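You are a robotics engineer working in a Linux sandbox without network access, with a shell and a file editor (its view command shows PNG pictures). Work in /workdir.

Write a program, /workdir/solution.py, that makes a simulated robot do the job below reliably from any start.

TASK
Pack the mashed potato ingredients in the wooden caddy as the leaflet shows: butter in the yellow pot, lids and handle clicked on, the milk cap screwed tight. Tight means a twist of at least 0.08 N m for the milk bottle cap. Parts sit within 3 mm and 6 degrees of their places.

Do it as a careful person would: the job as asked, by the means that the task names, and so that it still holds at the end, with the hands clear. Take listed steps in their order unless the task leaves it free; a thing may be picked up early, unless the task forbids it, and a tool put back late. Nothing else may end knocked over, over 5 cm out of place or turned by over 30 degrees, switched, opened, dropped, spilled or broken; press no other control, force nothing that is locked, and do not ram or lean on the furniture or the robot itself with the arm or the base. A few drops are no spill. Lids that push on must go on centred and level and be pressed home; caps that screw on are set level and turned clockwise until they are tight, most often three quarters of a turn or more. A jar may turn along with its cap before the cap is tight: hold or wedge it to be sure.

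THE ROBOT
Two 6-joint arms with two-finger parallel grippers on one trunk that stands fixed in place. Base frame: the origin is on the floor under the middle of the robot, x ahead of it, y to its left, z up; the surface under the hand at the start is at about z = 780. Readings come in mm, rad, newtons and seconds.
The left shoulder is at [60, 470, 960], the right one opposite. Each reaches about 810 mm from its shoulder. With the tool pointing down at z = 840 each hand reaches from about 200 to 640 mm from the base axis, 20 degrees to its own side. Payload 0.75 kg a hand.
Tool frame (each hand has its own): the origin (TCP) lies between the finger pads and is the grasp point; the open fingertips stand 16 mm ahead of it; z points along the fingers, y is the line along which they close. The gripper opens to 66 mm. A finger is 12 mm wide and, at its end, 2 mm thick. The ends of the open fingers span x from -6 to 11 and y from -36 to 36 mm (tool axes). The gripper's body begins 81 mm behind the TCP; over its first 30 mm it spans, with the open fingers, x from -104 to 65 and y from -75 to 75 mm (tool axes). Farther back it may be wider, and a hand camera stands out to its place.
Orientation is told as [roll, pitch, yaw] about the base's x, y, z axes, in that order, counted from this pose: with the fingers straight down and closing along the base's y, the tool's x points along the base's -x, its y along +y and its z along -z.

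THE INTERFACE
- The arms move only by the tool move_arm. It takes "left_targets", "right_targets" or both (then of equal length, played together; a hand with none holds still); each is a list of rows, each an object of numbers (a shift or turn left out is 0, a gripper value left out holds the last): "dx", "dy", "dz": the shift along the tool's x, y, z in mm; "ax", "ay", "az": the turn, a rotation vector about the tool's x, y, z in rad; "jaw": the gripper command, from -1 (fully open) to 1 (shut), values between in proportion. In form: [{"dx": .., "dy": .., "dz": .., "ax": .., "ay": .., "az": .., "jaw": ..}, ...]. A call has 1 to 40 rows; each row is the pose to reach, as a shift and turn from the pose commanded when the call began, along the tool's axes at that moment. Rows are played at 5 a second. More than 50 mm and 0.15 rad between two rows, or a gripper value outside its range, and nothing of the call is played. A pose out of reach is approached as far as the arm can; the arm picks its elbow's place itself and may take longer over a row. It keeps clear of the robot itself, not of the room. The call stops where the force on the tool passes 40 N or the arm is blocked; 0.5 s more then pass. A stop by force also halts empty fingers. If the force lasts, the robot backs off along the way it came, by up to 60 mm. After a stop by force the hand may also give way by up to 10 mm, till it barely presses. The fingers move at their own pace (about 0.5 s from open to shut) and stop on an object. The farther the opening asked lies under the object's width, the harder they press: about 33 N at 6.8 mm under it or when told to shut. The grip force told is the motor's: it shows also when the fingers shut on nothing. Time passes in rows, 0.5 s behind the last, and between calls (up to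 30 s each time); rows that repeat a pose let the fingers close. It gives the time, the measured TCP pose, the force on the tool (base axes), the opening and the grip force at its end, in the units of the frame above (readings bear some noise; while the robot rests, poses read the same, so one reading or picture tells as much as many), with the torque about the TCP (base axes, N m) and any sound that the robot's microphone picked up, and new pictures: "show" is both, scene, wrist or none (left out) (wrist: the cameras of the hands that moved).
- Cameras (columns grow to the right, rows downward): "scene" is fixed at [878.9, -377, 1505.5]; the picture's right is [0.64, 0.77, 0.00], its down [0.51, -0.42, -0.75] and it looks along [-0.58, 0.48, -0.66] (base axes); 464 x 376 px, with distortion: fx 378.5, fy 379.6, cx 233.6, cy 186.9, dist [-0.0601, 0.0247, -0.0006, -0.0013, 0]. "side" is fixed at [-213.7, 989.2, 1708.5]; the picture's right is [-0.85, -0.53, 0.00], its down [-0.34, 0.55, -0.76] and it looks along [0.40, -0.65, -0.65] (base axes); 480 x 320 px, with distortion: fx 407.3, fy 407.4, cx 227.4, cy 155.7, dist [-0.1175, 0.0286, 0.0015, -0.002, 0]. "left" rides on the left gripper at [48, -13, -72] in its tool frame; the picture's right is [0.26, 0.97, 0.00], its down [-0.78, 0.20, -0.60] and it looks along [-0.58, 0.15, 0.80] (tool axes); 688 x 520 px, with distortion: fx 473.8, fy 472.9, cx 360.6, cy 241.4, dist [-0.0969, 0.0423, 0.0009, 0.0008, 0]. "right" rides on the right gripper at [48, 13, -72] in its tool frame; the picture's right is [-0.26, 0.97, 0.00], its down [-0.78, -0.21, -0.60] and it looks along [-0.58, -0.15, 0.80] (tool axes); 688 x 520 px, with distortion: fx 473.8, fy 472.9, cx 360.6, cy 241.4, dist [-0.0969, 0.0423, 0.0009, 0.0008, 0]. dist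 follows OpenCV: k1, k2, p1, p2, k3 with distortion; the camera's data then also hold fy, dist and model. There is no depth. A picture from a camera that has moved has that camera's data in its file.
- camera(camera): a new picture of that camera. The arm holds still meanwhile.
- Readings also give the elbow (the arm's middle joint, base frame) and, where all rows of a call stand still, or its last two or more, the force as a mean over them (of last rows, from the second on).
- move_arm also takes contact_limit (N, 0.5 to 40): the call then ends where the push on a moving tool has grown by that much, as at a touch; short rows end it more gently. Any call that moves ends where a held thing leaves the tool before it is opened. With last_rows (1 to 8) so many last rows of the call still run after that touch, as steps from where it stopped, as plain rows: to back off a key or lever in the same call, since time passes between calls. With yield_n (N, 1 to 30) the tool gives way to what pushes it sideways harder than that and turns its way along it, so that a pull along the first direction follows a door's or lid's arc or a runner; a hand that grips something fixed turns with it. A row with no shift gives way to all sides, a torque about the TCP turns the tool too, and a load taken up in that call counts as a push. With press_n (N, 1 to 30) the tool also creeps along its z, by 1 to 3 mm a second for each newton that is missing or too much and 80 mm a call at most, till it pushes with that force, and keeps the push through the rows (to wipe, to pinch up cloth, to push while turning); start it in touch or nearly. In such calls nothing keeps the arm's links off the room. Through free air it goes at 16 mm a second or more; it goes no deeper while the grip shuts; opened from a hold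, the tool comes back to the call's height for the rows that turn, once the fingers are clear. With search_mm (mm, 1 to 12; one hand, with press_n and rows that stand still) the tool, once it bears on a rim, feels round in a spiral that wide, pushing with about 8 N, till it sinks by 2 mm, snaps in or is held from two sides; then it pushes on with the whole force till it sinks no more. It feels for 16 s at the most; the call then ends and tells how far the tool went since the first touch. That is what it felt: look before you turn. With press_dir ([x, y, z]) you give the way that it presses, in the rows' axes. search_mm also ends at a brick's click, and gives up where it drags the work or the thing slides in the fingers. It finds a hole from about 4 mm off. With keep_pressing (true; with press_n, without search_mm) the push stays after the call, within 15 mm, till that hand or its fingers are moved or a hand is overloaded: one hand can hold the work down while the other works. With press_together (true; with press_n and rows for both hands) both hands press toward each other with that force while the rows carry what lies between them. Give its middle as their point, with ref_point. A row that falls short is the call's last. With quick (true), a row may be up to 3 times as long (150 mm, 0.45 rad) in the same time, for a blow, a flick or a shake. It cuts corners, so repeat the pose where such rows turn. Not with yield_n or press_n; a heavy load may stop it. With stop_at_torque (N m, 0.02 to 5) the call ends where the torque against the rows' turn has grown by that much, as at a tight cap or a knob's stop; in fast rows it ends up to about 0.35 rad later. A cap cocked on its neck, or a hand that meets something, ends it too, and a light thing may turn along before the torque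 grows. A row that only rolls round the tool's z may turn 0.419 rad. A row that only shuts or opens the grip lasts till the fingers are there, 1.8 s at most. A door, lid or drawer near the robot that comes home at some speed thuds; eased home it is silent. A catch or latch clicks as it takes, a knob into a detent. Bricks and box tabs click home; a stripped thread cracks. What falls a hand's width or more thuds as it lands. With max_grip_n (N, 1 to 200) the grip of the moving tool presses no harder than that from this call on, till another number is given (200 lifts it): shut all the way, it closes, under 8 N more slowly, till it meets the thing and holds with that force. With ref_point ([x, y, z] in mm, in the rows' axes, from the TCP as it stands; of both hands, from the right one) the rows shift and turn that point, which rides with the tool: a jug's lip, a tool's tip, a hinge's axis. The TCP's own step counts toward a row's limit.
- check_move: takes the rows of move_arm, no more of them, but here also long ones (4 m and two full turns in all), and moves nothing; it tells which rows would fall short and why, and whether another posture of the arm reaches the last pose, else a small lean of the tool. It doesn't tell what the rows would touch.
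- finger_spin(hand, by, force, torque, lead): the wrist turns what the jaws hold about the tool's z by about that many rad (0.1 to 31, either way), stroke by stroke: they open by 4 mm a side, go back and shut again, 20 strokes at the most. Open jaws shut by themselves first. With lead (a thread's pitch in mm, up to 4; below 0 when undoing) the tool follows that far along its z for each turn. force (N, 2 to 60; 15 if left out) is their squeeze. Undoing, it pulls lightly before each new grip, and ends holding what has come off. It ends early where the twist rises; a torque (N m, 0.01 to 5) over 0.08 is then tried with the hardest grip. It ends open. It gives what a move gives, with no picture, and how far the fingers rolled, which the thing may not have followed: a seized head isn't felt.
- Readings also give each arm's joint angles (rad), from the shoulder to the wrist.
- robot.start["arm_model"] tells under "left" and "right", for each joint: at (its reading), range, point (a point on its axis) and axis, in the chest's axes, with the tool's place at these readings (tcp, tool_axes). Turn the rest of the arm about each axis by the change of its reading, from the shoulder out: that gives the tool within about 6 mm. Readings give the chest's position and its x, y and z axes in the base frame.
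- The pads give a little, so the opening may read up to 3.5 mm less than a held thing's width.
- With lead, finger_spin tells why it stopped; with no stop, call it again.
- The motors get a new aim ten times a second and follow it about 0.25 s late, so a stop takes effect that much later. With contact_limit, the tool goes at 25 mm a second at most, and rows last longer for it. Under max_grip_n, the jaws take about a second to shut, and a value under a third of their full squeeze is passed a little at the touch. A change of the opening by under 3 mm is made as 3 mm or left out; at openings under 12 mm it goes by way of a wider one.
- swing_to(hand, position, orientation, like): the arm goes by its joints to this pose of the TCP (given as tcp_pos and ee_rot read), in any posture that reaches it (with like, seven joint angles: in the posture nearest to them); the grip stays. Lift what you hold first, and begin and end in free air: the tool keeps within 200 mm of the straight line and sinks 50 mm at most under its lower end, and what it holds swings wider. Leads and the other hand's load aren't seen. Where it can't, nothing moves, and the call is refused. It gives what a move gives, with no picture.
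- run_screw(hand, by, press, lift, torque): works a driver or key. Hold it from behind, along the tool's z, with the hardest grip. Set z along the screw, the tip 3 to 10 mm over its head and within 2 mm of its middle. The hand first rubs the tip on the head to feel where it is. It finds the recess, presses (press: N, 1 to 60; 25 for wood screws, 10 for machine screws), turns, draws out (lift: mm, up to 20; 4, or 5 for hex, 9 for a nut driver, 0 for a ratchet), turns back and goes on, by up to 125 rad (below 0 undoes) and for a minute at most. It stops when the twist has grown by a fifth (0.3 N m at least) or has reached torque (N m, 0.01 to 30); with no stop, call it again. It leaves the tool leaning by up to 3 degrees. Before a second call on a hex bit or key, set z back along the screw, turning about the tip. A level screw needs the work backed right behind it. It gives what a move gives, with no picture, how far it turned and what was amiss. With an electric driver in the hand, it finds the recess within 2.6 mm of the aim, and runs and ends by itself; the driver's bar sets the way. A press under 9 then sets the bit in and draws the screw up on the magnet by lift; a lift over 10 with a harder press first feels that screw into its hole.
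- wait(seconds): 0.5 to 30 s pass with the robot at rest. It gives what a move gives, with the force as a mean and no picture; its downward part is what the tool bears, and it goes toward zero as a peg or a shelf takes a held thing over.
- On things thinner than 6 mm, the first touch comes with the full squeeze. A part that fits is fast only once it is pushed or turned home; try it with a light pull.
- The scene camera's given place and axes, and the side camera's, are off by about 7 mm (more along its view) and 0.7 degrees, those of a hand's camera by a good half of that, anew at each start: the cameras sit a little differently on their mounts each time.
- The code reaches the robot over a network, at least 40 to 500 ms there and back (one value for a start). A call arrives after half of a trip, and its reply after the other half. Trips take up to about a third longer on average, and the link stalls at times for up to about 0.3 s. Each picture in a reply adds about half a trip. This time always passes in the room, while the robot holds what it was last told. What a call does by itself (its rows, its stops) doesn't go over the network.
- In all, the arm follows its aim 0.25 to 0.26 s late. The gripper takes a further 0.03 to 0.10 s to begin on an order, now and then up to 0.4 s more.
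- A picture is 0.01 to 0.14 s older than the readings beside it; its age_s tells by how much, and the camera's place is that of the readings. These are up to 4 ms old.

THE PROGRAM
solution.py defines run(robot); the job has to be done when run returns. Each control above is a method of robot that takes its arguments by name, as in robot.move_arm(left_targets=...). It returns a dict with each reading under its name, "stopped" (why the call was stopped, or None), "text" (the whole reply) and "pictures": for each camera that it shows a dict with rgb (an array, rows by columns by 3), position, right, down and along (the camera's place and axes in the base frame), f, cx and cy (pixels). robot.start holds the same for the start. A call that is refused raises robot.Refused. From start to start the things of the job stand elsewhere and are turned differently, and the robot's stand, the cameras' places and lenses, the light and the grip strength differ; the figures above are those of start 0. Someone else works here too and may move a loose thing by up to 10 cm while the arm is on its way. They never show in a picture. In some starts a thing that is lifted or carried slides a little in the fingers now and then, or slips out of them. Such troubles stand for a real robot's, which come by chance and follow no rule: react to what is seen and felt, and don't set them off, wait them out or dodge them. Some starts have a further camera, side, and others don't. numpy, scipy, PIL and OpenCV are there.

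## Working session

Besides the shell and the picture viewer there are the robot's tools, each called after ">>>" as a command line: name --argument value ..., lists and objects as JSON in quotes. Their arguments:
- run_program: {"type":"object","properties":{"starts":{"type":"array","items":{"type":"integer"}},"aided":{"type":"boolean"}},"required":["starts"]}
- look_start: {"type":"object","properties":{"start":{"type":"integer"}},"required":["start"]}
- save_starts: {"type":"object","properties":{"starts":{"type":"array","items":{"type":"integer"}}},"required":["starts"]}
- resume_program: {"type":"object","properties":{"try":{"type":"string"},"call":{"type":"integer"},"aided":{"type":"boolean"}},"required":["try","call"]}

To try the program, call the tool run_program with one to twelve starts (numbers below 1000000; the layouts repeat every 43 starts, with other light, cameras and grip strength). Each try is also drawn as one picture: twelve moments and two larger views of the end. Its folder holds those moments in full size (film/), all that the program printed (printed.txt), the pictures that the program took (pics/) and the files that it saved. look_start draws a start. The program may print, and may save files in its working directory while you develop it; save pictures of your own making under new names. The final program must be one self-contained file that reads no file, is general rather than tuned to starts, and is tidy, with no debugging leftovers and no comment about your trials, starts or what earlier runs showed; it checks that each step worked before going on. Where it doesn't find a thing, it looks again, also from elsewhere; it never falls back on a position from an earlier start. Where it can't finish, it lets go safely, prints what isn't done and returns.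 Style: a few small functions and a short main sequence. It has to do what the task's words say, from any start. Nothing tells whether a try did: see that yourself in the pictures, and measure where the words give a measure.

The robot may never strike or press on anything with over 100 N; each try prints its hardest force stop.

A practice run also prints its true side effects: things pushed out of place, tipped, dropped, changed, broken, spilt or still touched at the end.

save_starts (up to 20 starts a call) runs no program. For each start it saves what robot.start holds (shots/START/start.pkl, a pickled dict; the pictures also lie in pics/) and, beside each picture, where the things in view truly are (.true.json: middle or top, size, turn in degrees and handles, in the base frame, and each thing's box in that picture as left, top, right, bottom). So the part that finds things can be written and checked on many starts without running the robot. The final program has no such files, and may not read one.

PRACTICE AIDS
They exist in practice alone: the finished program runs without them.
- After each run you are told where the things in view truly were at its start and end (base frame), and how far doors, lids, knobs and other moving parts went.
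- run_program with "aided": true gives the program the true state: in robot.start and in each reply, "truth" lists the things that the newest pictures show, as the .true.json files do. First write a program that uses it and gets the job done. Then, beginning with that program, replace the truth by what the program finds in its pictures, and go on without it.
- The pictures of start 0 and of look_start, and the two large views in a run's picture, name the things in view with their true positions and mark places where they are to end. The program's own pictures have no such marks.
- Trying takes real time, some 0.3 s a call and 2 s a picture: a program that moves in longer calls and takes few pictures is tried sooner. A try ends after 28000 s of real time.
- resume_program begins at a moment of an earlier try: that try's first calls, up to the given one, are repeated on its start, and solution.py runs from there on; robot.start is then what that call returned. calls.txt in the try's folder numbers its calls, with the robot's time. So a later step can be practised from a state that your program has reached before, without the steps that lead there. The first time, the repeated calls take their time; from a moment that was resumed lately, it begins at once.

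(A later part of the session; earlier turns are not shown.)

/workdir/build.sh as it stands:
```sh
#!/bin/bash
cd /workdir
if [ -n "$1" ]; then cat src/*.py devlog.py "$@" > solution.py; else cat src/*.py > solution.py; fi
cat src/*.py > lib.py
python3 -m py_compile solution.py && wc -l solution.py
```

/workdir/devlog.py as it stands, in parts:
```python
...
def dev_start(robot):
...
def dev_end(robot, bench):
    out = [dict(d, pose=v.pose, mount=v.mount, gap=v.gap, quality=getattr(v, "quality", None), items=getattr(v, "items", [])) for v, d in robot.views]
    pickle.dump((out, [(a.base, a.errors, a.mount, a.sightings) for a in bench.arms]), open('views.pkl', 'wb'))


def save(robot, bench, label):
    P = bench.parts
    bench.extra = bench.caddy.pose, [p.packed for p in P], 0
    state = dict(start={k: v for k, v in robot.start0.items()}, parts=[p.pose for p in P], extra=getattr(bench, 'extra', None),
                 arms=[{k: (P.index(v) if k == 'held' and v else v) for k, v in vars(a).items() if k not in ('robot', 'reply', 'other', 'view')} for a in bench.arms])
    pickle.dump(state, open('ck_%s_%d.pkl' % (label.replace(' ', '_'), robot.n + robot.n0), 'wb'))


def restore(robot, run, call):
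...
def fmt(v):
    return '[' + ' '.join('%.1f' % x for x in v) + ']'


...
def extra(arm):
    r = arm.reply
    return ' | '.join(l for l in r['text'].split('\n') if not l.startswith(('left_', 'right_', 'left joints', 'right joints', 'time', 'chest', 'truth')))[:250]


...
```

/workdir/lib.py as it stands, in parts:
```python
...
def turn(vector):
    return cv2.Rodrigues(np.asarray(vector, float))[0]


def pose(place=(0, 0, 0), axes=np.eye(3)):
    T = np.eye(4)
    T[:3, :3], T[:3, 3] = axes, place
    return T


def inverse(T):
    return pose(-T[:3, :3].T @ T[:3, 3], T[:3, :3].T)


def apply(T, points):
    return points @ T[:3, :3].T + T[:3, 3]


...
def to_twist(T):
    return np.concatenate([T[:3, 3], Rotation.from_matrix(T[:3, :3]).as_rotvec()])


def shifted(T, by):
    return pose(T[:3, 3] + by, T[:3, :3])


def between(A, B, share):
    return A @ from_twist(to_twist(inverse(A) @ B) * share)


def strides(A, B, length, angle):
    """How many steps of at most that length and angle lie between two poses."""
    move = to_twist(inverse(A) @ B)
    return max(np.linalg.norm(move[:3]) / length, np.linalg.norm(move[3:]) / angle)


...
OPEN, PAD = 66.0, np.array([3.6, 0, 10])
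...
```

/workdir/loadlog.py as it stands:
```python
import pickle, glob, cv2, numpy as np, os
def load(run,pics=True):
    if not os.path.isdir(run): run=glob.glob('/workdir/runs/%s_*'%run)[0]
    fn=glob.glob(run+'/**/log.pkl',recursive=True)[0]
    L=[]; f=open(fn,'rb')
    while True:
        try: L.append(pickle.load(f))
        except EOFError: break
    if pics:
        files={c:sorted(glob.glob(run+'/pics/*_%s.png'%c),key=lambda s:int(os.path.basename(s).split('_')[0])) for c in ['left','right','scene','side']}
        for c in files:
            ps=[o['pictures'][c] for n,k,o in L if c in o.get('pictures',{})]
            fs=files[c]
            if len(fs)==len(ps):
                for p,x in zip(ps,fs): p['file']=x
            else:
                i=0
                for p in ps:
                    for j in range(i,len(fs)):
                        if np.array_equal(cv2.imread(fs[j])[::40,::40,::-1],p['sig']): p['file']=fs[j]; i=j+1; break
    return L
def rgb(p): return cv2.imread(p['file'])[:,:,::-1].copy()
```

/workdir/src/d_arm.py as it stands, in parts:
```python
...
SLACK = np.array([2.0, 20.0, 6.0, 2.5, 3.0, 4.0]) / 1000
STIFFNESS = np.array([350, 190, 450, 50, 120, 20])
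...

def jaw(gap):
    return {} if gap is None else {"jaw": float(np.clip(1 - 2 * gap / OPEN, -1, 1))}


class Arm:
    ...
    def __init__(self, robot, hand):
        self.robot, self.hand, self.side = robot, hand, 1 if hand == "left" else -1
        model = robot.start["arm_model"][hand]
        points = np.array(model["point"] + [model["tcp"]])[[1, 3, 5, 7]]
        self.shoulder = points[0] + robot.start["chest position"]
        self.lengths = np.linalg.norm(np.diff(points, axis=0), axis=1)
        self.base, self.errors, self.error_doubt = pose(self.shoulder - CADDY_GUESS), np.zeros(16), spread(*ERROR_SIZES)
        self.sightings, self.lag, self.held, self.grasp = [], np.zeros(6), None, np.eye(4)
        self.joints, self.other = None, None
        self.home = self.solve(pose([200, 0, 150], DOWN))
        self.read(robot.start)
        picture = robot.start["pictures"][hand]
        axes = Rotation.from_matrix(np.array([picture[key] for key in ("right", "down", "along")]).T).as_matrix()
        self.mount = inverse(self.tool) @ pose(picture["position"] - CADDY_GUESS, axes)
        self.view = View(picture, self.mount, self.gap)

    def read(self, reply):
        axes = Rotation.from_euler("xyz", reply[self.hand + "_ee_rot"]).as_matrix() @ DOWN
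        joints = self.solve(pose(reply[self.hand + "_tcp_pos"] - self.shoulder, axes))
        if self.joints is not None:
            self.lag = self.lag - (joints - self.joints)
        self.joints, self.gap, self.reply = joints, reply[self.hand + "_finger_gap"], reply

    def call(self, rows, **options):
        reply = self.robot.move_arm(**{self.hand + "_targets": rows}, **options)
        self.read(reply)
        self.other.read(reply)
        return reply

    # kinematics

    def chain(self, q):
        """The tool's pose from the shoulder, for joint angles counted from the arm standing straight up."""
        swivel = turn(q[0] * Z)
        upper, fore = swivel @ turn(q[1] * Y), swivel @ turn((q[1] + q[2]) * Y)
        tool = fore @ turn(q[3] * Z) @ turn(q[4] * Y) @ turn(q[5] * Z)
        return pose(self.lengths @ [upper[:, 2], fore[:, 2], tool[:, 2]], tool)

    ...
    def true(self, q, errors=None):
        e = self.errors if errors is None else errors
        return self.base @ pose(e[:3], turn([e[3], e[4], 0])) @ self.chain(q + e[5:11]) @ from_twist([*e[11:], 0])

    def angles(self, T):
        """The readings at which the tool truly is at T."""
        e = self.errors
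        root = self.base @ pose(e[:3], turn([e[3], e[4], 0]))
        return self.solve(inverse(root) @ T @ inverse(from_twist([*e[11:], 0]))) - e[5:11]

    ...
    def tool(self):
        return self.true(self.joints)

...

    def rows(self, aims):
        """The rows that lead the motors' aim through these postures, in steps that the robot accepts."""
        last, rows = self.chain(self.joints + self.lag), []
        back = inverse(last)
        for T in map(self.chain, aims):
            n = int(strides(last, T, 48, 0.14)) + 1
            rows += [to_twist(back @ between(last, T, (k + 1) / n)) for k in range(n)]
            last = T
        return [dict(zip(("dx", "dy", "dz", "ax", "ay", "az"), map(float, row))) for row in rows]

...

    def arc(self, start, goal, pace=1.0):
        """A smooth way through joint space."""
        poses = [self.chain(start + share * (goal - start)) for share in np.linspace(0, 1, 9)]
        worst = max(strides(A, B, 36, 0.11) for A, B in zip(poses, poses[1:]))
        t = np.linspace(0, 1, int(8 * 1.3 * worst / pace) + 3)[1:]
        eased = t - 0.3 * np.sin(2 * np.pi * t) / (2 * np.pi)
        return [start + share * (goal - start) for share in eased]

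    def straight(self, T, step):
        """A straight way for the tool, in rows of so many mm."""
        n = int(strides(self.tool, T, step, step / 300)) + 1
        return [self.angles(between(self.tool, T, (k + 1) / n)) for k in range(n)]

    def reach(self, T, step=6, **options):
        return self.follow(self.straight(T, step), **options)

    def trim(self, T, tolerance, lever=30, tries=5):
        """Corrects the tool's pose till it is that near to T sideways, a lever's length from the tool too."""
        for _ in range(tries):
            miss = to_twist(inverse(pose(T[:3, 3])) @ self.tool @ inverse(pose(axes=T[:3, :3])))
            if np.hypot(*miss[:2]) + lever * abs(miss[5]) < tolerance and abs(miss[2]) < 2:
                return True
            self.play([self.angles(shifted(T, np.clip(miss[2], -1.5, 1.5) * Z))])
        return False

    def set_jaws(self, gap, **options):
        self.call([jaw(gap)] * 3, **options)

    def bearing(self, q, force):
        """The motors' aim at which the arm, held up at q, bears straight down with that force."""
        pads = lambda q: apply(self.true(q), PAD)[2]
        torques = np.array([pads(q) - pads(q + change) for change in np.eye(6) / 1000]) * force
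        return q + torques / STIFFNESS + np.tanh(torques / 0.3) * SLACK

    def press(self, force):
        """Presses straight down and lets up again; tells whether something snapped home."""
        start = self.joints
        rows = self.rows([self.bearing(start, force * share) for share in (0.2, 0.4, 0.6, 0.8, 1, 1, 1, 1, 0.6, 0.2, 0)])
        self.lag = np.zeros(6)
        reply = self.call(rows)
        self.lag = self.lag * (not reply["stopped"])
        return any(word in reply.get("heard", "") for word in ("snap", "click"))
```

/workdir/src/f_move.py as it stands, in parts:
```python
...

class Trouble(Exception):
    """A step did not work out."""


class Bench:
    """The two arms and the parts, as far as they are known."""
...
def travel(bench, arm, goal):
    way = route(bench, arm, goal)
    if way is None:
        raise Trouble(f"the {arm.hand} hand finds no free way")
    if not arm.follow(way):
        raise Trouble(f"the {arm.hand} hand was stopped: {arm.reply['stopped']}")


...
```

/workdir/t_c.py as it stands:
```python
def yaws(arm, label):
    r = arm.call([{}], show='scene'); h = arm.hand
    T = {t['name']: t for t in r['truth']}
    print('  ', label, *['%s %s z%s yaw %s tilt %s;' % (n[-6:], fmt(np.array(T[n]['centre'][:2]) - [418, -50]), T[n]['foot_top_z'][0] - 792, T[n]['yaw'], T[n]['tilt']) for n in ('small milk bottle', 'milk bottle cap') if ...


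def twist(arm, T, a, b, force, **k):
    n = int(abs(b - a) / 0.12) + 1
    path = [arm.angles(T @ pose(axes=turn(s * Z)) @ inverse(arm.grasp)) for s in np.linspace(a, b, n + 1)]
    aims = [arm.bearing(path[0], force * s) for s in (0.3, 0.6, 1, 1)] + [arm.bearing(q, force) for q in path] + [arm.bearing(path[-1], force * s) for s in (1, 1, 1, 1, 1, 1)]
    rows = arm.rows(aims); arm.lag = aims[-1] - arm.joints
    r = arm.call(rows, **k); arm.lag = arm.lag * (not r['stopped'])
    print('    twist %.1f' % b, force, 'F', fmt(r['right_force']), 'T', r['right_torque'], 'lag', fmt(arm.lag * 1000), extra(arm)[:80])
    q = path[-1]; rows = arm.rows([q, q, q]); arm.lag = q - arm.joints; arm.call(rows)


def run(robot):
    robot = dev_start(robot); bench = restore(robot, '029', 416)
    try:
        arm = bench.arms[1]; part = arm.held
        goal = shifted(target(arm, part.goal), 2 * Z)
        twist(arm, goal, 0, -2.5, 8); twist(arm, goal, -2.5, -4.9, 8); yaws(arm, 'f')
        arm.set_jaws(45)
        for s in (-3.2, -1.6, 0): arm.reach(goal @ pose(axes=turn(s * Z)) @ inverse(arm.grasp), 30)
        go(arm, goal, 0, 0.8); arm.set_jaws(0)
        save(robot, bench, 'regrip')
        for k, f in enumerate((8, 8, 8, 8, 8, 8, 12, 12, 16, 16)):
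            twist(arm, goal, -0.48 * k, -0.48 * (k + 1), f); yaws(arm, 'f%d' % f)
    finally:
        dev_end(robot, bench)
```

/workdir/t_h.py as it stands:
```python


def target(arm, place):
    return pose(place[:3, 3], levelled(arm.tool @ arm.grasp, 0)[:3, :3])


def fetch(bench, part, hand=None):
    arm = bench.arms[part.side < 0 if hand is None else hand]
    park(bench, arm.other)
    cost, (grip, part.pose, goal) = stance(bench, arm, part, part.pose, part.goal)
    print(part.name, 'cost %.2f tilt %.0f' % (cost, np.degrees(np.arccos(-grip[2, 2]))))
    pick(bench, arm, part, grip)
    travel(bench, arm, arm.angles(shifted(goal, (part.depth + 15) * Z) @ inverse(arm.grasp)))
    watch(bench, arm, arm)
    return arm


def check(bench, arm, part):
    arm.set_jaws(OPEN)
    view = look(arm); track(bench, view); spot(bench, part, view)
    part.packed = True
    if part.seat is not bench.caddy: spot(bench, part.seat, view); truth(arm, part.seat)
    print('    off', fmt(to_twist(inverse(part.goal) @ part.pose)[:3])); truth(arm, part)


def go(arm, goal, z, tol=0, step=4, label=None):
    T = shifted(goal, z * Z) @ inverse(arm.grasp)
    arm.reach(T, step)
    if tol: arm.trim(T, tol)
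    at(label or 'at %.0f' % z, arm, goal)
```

>>> resume_program --try "029_start6" --call 416 --aided true

```text
start 6: the program ran to its end; ended at 1241 s after 43 calls; force stops 0; side effects: caddy milk cap is still touched; picture: runs/031_start6/film.png
truly, at the start (base frame, mm): long divider middle [560.0, -330.0, 811.0], turned -90.0 degrees; short divider middle [515.0, -330.0, 811.0], turned -90.0 degrees; short divider middle [470.0, -330.0, 811.0], turned -90.0 degrees; garlic pot middle [344.0, 320.0, 820.0], turned -33.0 degrees; celery leaves pot middle [353.0, 240.0, 820.0], turned -90.0 degrees; cream cheese pot middle [353.0, 155.0, 820.0], turned -90.0 degrees; butter pot middle [455.0, 351.0, 820.0], turned 156.0 degrees; butter cube middle [443.0, 240.0, 804.0], turned -78.0 degrees; small milk bottle middle [363.0, -245.0, 837.0], turned -90.0 degrees; salt shaker middle [408.0, -370.0, 823.0], turned -90.0 degrees; pepper shaker middle [408.0, -432.0, 823.0], turned -90.0 degrees; purple pot lid middle [533.0, 240.0, 798.0], turned -90.0 degrees; green pot lid middle [443.0, 155.0, 798.0], turned -90.0 degrees; blue pot lid middle [533.0, 325.0, 798.0], turned -90.0 degrees; yellow pot lid middle [533.0, 155.0, 798.0], turned -90.0 degrees; milk bottle cap middle [348.0, -315.0, 799.0], turned -90.0 degrees
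truly, at the end (base frame, mm): long divider middle [403.0, -43.0, 817.0], turned -91.0 degrees; short divider middle [403.0, -80.0, 817.0], turned 179.0 degrees; short divider middle [404.0, -6.0, 817.0], turned 179.0 degrees; garlic pot middle [368.0, 31.0, 826.0], turned -45.0 degrees; celery leaves pot middle [367.0, -42.0, 826.0], turned -123.0 degrees; cream cheese pot middle [442.0, 31.0, 826.0], turned -85.0 degrees; butter pot middle [441.0, -43.0, 826.0], turned 82.0 degrees; small milk bottle middle [436.0, -116.0, 844.0], turned -92.0 degrees; salt shaker middle [408.0, -370.0, 823.0], turned -90.0 degrees; pepper shaker middle [408.0, -432.0, 823.0], turned -90.0 degrees; purple pot lid middle [368.0, 31.0, 853.0], turned -125.0 degrees; green pot lid middle [367.0, -42.0, 853.0], turned -133.0 degrees; blue pot lid middle [442.0, 31.0, 853.0], turned -118.0 degrees; yellow pot lid middle [441.0, -43.0, 853.0], turned -115.0 degrees; milk bottle cap middle [436.0, -116.0, 886.0], turned -118.0 degrees; shaker top middle [323.0, -536.0, 786.0], turned -146.0 degrees
    twist -2.5 8 F [2.5 2.3 16.7] T [-0.15, 0.06, 0.02] lag [-1.6 44.6 2.9 5.9 8.1 2.4] 
    twist -4.9 8 F [2.5 0.7 15.6] T [0.09, -0.08, 0.02] lag [1.8 36.0 14.0 -1.2 2.0 -2.3] 
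   f bottle [19.0 -67.0] z6.0 yaw -76.0 tilt 0; le cap [19.0 -67.0] z88.0 yaw 157.0 tilt 0; q6 131
    at 0 [-0.1 0.0 -0.3 0.0 0.0 0.0] F [-2.3 -0.8 -0.7] gap 44.9 
    twist -0.5 8 F [-1.4 -2.4 12.5] T [0.16, -0.09, 0.0] lag [2.0 41.6 8.2 -0.2 3.2 -1.2] 
   f8 bottle [19.0 -67.0] z6.0 yaw -77.0 tilt 0; le cap [19.0 -66.0] z88.0 yaw 129.0 tilt 0; q6 -121
    twist -1.0 8 F [-3.3 -4.4 11.3] T [0.18, -0.2, 0.03] lag [-0.7 41.4 7.5 0.8 4.3 -1.3] 
   f8 bottle [19.0 -66.0] z7.0 yaw -77.0 tilt 0; le cap [19.0 -66.0] z89.0 yaw 102.0 tilt 0; q6 -94
    twist -1.4 8 F [-2.9 -2.4 11.6] T [0.12, -0.22, 0.02] lag [-2.0 40.4 8.7 3.9 1.0 -1.4] 
   f8 bottle [19.0 -67.0] z6.0 yaw -77.0 tilt 0; le cap [19.0 -67.0] z88.0 yaw 75.0 tilt 0; q6 -67
    twist -1.9 8 F [0.2 -0.2 14.4] T [-0.17, -0.09, 0.01] lag [-0.4 38.9 10.2 0.3 1.0 -3.1] 
   f8 bottle [19.0 -66.0] z6.0 yaw -78.0 tilt 0; le cap [19.0 -66.0] z87.0 yaw 47.0 tilt 0; q6 -39
    twist -2.4 8 F [0.6 1.2 14.1] T [-0.28, -0.08, 0.03] lag [-1.1 36.5 13.4 0.3 0.7 0.1] 
   f8 bottle [19.0 -66.0] z6.0 yaw -78.0 tilt 0; le cap [19.0 -66.0] z87.0 yaw 20.0 tilt 0; q6 -12
    twist -2.9 8 F [0.3 2.0 17.7] T [-0.27, 0.12, 0.0] lag [-2.6 34.4 16.0 1.6 -1.4 1.2] 
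   f8 bottle [18.0 -66.0] z6.0 yaw -79.0 tilt 0; le cap [19.0 -66.0] z87.0 yaw -8.0 tilt 0; q6 15
    twist -3.4 12 F [2.4 2.4 19.7] T [-0.17, 0.12, 0.03] lag [-2.4 44.3 18.8 2.3 0.4 1.1] 
   f12 bottle [19.0 -66.0] z6.0 yaw -79.0 tilt 0; le cap [19.0 -66.0] z87.0 yaw -36.0 tilt 0; q6 43
    twist -3.8 12 F [3.3 2.7 21.2] T [-0.2, 0.13, 0.03] lag [-1.2 44.8 17.5 0.5 3.4 2.8] 
   f12 bottle [18.0 -66.0] z6.0 yaw -79.0 tilt 0; le cap [18.0 -66.0] z86.0 yaw -63.0 tilt 0; q6 70
    twist -4.3 16 F [-0.4 -0.7 22.4] T [0.07, -0.03, 0.06] lag [-0.9 51.4 26.1 0.6 -4.5 -0.0] 
   f16 bottle [18.0 -66.0] z6.0 yaw -80.0 tilt 0; le cap [18.0 -66.0] z86.0 yaw -91.0 tilt 0; q6 97
    twist -4.8 16 F [0.3 -0.1 21.3] T [0.01, -0.05, 0.08] lag [-0.8 53.4 22.3 -3.3 1.6 10.2] 
   f16 bottle [18.0 -66.0] z6.0 yaw -92.0 tilt 0; le cap [18.0 -66.0] z86.0 yaw -118.0 tilt 0; q6 125
```

```bash
cd /workdir; ls runs/031*/; tail -2 runs/031*/calls.txt
python3 - <<'E'
s=open('src/d_arm.py').read()
old=s[s.index("    def bearing"):s.index("    def press")]
new='''    def bearing(self, q, force):
        """The motors' aim at which the arm, held up at q, pushes with that force (a vector)."""
        pads = lambda q: apply(self.true(q), PAD)
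        torques = np.array([pads(q + change) - pads(q) for change in np.eye(6) / 1000]) @ force
        return q + torques / STIFFNESS + np.tanh(torques / 0.3) * SLACK

'''
s=s.replace(old,new).replace("self.bearing(start, force * share)","self.bearing(start, -force * share * Z)")
open('src/d_arm.py','w').write(s)
s=open('t_c.py').read()
s=s[:s.index('def twist')]+'''def twist(arm, T, a, b, force, **k):
    n = int(abs(b - a) / 0.12) + 1; force = np.array(force, float)
    path = [arm.angles(T @ pose(axes=turn(s * Z)) @ inverse(arm.grasp)) for s in np.linspace(a, b, n + 1)]
    aims = [arm.bearing(path[0], force * s) for s in (0.3, 0.6, 1, 1)] + [arm.bearing(q, force) for q in path] + [arm.bearing(path[-1], force * s) for s in (1,)]
    rows = arm.rows(aims); arm.lag = aims[-1] - arm.joints
    R = [arm.call(rows, **k)]; r = R[0]; arm.lag = arm.lag * (not r['stopped'])
    R += [arm.call([{}]) for _ in range(5)]
    print('    twist %.1f' % b, force, 'F', fmt(np.mean([r['right_force'] for r in R], 0)), 'Tz', [r['right_torque'][2] for r in R], '%.3f' % np.mean([r['right_torque'][2] for r in R]), 'gap', arm.gap, fmt((arm.tool @ arm.grasp - T)[:3, 3]), extra(arm)[:80])
    q = path[-1]; rows = arm.rows([q, q, q]); arm.lag = q - arm.joints; arm.call(rows)


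def run(robot):
    import glob
    robot = dev_start(robot); n = int(glob.glob('/workdir/runs/031*/ck_regrip*')[0].split('_')[-1][:-4]); bench = restore(robot, '031', n); robot.n0 = 459
    try:
        arm = bench.arms[1]; part = arm.held; arm.lag = np.zeros(6)
        goal = shifted(target(arm, part.goal), 0 * Z) @ pose(axes=turn(4.8 * Z))
        arm.set_jaws(45)
        for s in (-3.2, -1.6, 0): arm.reach(goal @ pose(axes=turn(s * Z)) @ inverse(arm.grasp), 30)
        twist(arm, goal, 0, -0.5, (0, 0, 0)); twist(arm, goal, -0.5, -1, (0, 0, 0)); twist(arm, goal, -1, 0, (0, 0, 0))
        go(arm, goal, 0, 0.8); arm.set_jaws(0)
        save(robot, bench, 'regrip')
        k = 0
        for f in (12, 16, 19):
            twist(arm, goal, -0.6 * k, -0.6 * (k + 1), (0, 0, -f)); yaws(arm, 'f%d' % f); k += 1
        corner = shifted(goal, [-10, 10, 0]) 
        go(arm, corner @ pose(axes=turn(-0.6 * k * Z)), 0)
        for f in (1.5, 3, 3, 4.5, 6):
            twist(arm, corner, -0.6 * k, -0.6 * (k + 1), (-f, f, -14)); yaws(arm, 'side%d' % f); k += 1
    finally:
        dev_end(robot, bench)
'''
open('t_c.py','w').write(s)
E
./build.sh t_h.py t_c.py
```

```text
calls.txt
ck_regrip_429.pkl
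film
film.png
log.pkl
pics
printed.txt
solution.py
views.pkl
458 1240.0 s move_arm
459 1241.1 s move_arm
1507 solution.py
```

>>> resume_program --try "031_start6" --call 459 --aided true

```text
start 6: the program ran to its end; ended at 1396 s after 97 calls; force stops 0; side effects: caddy milk cap is still touched; picture: runs/032_start6/film.png
truly, at the start (base frame, mm): long divider middle [560.0, -330.0, 811.0], turned -90.0 degrees; short divider middle [515.0, -330.0, 811.0], turned -90.0 degrees; short divider middle [470.0, -330.0, 811.0], turned -90.0 degrees; garlic pot middle [344.0, 320.0, 820.0], turned -33.0 degrees; celery leaves pot middle [353.0, 240.0, 820.0], turned -90.0 degrees; cream cheese pot middle [353.0, 155.0, 820.0], turned -90.0 degrees; butter pot middle [455.0, 351.0, 820.0], turned 156.0 degrees; butter cube middle [443.0, 240.0, 804.0], turned -78.0 degrees; small milk bottle middle [363.0, -245.0, 837.0], turned -90.0 degrees; salt shaker middle [408.0, -370.0, 823.0], turned -90.0 degrees; pepper shaker middle [408.0, -432.0, 823.0], turned -90.0 degrees; purple pot lid middle [533.0, 240.0, 798.0], turned -90.0 degrees; green pot lid middle [443.0, 155.0, 798.0], turned -90.0 degrees; blue pot lid middle [533.0, 325.0, 798.0], turned -90.0 degrees; yellow pot lid middle [533.0, 155.0, 798.0], turned -90.0 degrees; milk bottle cap middle [348.0, -315.0, 799.0], turned -90.0 degrees
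truly, at the end (base frame, mm): long divider middle [402.0, -42.0, 817.0], turned -91.0 degrees; short divider middle [402.0, -79.0, 817.0], turned 179.0 degrees; short divider middle [403.0, -5.0, 817.0], turned 179.0 degrees; garlic pot middle [367.0, 32.0, 826.0], turned -46.0 degrees; celery leaves pot middle [366.0, -41.0, 826.0], turned -123.0 degrees; cream cheese pot middle [441.0, 31.0, 826.0], turned -85.0 degrees; butter pot middle [440.0, -43.0, 826.0], turned 82.0 degrees; small milk bottle middle [427.0, -107.0, 844.0], turned -5.0 degrees; salt shaker middle [407.0, -370.0, 823.0], turned -90.0 degrees; pepper shaker middle [407.0, -432.0, 823.0], turned -90.0 degrees; purple pot lid middle [367.0, 32.0, 853.0], turned -125.0 degrees; green pot lid middle [366.0, -41.0, 853.0], turned -134.0 degrees; blue pot lid middle [441.0, 31.0, 853.0], turned -118.0 degrees; yellow pot lid middle [440.0, -43.0, 853.0], turned -115.0 degrees; milk bottle cap middle [426.0, -106.0, 886.0], turned -31.0 degrees; shaker top middle [323.0, -536.0, 786.0], turned -146.0 degrees
    twist -0.5 [0. 0. 0.] F [-2.9 -3.0 -0.6] Tz [0.01, 0.03, 0.01, 0.03, 0.03, 0.01] 0.020 gap 44.7 [0.5 0.4 7.6] 
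    twist -1.0 [0. 0. 0.] F [-2.6 -2.7 -0.0] Tz [0.06, 0.02, -0.03, 0.02, 0.0, -0.03] 0.007 gap 44.7 [0.8 0.4 9.1] 
    twist 0.0 [0. 0. 0.] F [1.3 1.1 0.5] Tz [0.0, -0.02, -0.01, -0.01, -0.03, -0.04] -0.018 gap 44.7 [0.9 1.3 3.6] 
    at 0 [0.6 0.7 0.1 0.1 -0.1 0.0] F [0.4 0.3 -0.2] gap 44.7 
    twist -0.6 [  0.   0. -12.] F [-0.8 -0.9 18.8] Tz [0.15, 0.06, 0.03, 0.01, 0.01, -0.01] 0.042 gap 33.6 [-1.0 0.0 -0.5] 
   f12 bottle [17.0 -66.0] z6.0 yaw -126.0 tilt 0; le cap [17.0 -66.0] z86.0 yaw -153.0 tilt 0; q6 -115
    twist -1.2 [  0.   0. -16.] F [-3.1 -2.8 20.3] Tz [0.15, 0.09, 0.06, 0.0, 0.03, 0.08] 0.068 gap 33.6 [-0.6 0.7 -0.3] 
   f16 bottle [18.0 -65.0] z6.0 yaw -161.0 tilt 0; le cap [18.0 -65.0] z86.0 yaw 173.0 tilt 0; q6 -80
    twist -1.8 [  0.   0. -19.] F [-0.8 -0.1 26.6] Tz [0.18, 0.12, 0.05, 0.05, 0.02, 0.01] 0.072 gap 33.6 [-2.2 0.6 -0.9] 
   f19 bottle [18.0 -65.0] z6.0 yaw 165.0 tilt 0; le cap [18.0 -65.0] z86.0 yaw 139.0 tilt 0; q6 -46
    at 0 [1.3 -0.7 -0.2 0.0 -0.0 -0.0] F [4.5 2.3 3.3] gap 33.6 
    twist -2.4 [ -1.5   1.5 -14. ] F [0.9 -3.8 20.0] Tz [0.16, 0.12, 0.09, 0.03, 0.03, 0.03] 0.077 gap 33.6 [0.2 -0.2 -1.0] 
   side1 bottle [10.0 -56.0] z6.0 yaw 131.0 tilt 0; le cap [10.0 -56.0] z86.0 yaw 105.0 tilt 0; q6 -11
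    twist -3.0 [ -3.   3. -14.] F [5.3 0.4 23.2] Tz [0.23, 0.13, 0.1, 0.14, 0.03, 0.08] 0.118 gap 33.6 [-0.6 1.3 -1.2] 
   side3 bottle [10.0 -57.0] z6.0 yaw 97.0 tilt 0; le cap [10.0 -57.0] z86.0 yaw 71.0 tilt 0; q6 23
    twist -3.6 [ -3.   3. -14.] F [6.3 0.2 22.6] Tz [0.2, 0.14, 0.08, 0.07, 0.02, 0.03] 0.090 gap 33.6 [-0.4 2.3 -1.1] 
   side3 bottle [10.0 -56.0] z6.0 yaw 63.0 tilt 0; le cap [10.0 -56.0] z86.0 yaw 37.0 tilt 0; q6 58
    twist -4.2 [ -4.5   4.5 -14. ] F [5.1 -2.8 19.6] Tz [0.24, 0.13, 0.11, 0.07, 0.08, 0.04] 0.112 gap 33.6 [-0.4 2.0 -1.5] 
   side4 bottle [9.0 -57.0] z6.0 yaw 29.0 tilt 0; le cap [9.0 -57.0] z86.0 yaw 3.0 tilt 0; q6 92
    twist -4.8 [ -6.   6. -14.] F [7.9 -2.5 18.3] Tz [0.14, 0.09, 0.08, 0.06, 0.02, 0.05] 0.073 gap 33.8 [0.2 2.5 -2.2] 
   side6 bottle [9.0 -57.0] z6.0 yaw -5.0 tilt 1; le cap [8.0 -56.0] z86.0 yaw -31.0 tilt 1; q6 126
```

```bash
cd /workdir; head -8 runs/032*/printed.txt | cut -c1-220
```

```text
    twist -0.5 [0. 0. 0.] F [-2.9 -3.0 -0.6] Tz [0.01, 0.03, 0.01, 0.03, 0.03, 0.01] 0.020 gap 44.7 [0.5 0.4 7.6] 
    twist -1.0 [0. 0. 0.] F [-2.6 -2.7 -0.0] Tz [0.06, 0.02, -0.03, 0.02, 0.0, -0.03] 0.007 gap 44.7 [0.8 0.4 9.1] 
    twist 0.0 [0. 0. 0.] F [1.3 1.1 0.5] Tz [0.0, -0.02, -0.01, -0.01, -0.03, -0.04] -0.018 gap 44.7 [0.9 1.3 3.6] 
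    at 0 [0.6 0.7 0.1 0.1 -0.1 0.0] F [0.4 0.3 -0.2] gap 44.7 
    twist -0.6 [  0.   0. -12.] F [-0.8 -0.9 18.8] Tz [0.15, 0.06, 0.03, 0.01, 0.01, -0.01] 0.042 gap 33.6 [-1.0 0.0 -0.5] 
   f12 bottle [17.0 -66.0] z6.0 yaw -126.0 tilt 0; le cap [17.0 -66.0] z86.0 yaw -153.0 tilt 0; q6 -115
    twist -1.2 [  0.   0. -16.] F [-3.1 -2.8 20.3] Tz [0.15, 0.09, 0.06, 0.0, 0.03, 0.08] 0.068 gap 33.6 [-0.6 0.7 -0.3] 
   f16 bottle [18.0 -65.0] z6.0 yaw -161.0 tilt 0; le cap [18.0 -65.0] z86.0 yaw 173.0 tilt 0; q6 -80
```

```bash
cd /workdir
python3 - <<'E'
s=open('src/d_arm.py').read()
s=s.replace('''def jaw(gap):''','''class Trouble(Exception):
    """A step did not work out."""


def jaw(gap):''')
s=s.replace("self.joints, self.other = None, None","self.joints, self.other, self.heard = None, None, \"\"")
s=s.replace('''        self.other.read(reply)
        return reply
''','''        self.other.read(reply)
        self.heard += reply.get("heard") or ""
        return reply
''')
a=s.index("    def rows(self, aims):"); b=s.index("    def arc(self")
s=s[:a]+'''    def aims(self, path, force=np.zeros(3)):
        """The motors' aims for a path: each joint leads by its friction's slack and by its give under a rising force."""
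        last, way, aims = self.joints, np.zeros(6), []
        for k, q in enumerate(path):
            pads = np.array([apply(self.true(q + change), PAD) for change in np.eye(7, 6) / 1000])
            q = q + (pads[:6] - pads[6]) @ force * min(k / 4, 1) / STIFFNESS
            way, last = np.clip(way + (q - last) / 0.001, -1, 1), q
            aims.append(q + way * SLACK)
        return aims

    def drive(self, aims, gap=None):
        """Leads the motors' aim through these postures, in steps that the robot accepts."""
        last, twists = self.chain(self.joints + self.lag), []
        back = inverse(last)
        for T in map(self.chain, aims):
            n = int(strides(last, T, 48, 0.14)) + 1
            twists += [to_twist(back @ between(last, T, (k + 1) / n)).tolist() for k in range(n)]
            last = T
        self.lag = aims[-1] - self.joints
        reply = self.call([dict(zip(("dx", "dy", "dz", "ax", "ay", "az"), twist), **jaw(gap)) for twist in twists])
        if reply["stopped"]:
            self.lag = np.zeros(6)
            raise Trouble(f"the {self.hand} hand was stopped: {reply['stopped']}")
        return reply

    def play(self, path, gap=None):
        """Plays postures as rows; the joints end in the middle of their slack."""
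        aims = self.aims(path)
        self.drive(aims + [aims[-1], aims[-1], path[-1]], gap)
        self.lag = np.clip(self.lag * (np.abs(aims[-1] - path[-1]) < 0.9 * SLACK), -SLACK, SLACK)

    def follow(self, path, gap=None):
        for k in range(0, len(path), 24):
            self.play(path[k:k + 24], gap)

    def bear(self, path, force):
        """Follows a path while pushing with a force, and lets up; gives the twist about the tool's z at the path's end."""
        reply = self.drive(self.aims([path[0]] * 4 + path, np.array(force)))
        self.drive([path[-1]] * 2)
        return -self.tool[:3, 2] @ reply[self.hand + "_torque"]

    def press(self, force):
        """Presses straight down; tells whether something snapped home."""
        self.heard = ""
        self.bear([self.joints] * 3, -force * Z)
        return "snap" in self.heard or "click" in self.heard

'''+s[b:s.index("    def bearing")].rstrip()+"\n"
s=s.replace('''    def reach(self, T, step=6, **options):
        return self.follow(self.straight(T, step), **options)''','''    def reach(self, T, step=6, gap=None):
        self.follow(self.straight(T, step), gap)''')
s=s.replace('''                return True
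            self.play([self.angles(shifted(T, np.clip(miss[2], -1.5, 1.5) * Z))])
        return False
''','''                return
            self.play([self.angles(shifted(T, np.clip(miss[2], -1.5, 1.5) * Z))])
''')
open('src/d_arm.py','w').write(s)
s=open('src/f_move.py').read()
s=s.replace('''class Trouble(Exception):
    """A step did not work out."""


''','')
s=s.replace('''    if not arm.follow(way):
        raise Trouble(f"the {arm.hand} hand was stopped: {arm.reply['stopped']}")
''','''    arm.follow(way)
''')
open('src/f_move.py','w').write(s)
E
sed -n '/# motion/,$p' src/d_arm.py | tail -32; python3 - <<'E'
import loadlog,glob
L=loadlog.load(glob.glob('/workdir/runs/028*')[0])
for n,k,d in L:
    if d.get('heard'): print(repr(d['heard']), list(d)); break
E
```

```text
    def press(self, force):
        """Presses straight down; tells whether something snapped home."""
        self.heard = ""
        self.bear([self.joints] * 3, -force * Z)
        return "snap" in self.heard or "click" in self.heard

    def arc(self, start, goal, pace=1.0):
        """A smooth way through joint space."""
        poses = [self.chain(start + share * (goal - start)) for share in np.linspace(0, 1, 9)]
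        worst = max(strides(A, B, 36, 0.11) for A, B in zip(poses, poses[1:]))
        t = np.linspace(0, 1, int(8 * 1.3 * worst / pace) + 3)[1:]
        eased = t - 0.3 * np.sin(2 * np.pi * t) / (2 * np.pi)
        return [start + share * (goal - start) for share in eased]

    def straight(self, T, step):
        """A straight way for the tool, in rows of so many mm."""
        n = int(strides(self.tool, T, step, step / 300)) + 1
        return [self.angles(between(self.tool, T, (k + 1) / n)) for k in range(n)]

    def reach(self, T, step=6, gap=None):
        self.follow(self.straight(T, step), gap)

    def trim(self, T, tolerance, lever=30, tries=5):
        """Corrects the tool's pose till it is that near to T sideways, a lever's length from the tool too."""
        for _ in range(tries):
            miss = to_twist(inverse(pose(T[:3, 3])) @ self.tool @ inverse(pose(axes=T[:3, :3])))
            if np.hypot(*miss[:2]) + lever * abs(miss[5]) < tolerance and abs(miss[2]) < 2:
                return
            self.play([self.angles(shifted(T, np.clip(miss[2], -1.5, 1.5) * Z))])

    def set_jaws(self, gap, **options):
        self.call([jaw(gap)] * 3, **options)
'snap' ['stopped', 'text', 'time', 'left_tcp_pos', 'left_ee_rot', 'left_force', 'left_torque', 'left_finger_gap', 'left_finger_force', 'left_joint angles', 'left_elbow', 'right_tcp_pos', 'right_ee_rot', 'right_force', 'right_torque', 'right_finger_gap', 'right_finger_force', 'right_joint angles', 'right_elbow', "left joints allow a turn about the tool's z of", 'chest position', 'chest axes', 'heard', 'truth', 'pictures']
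```

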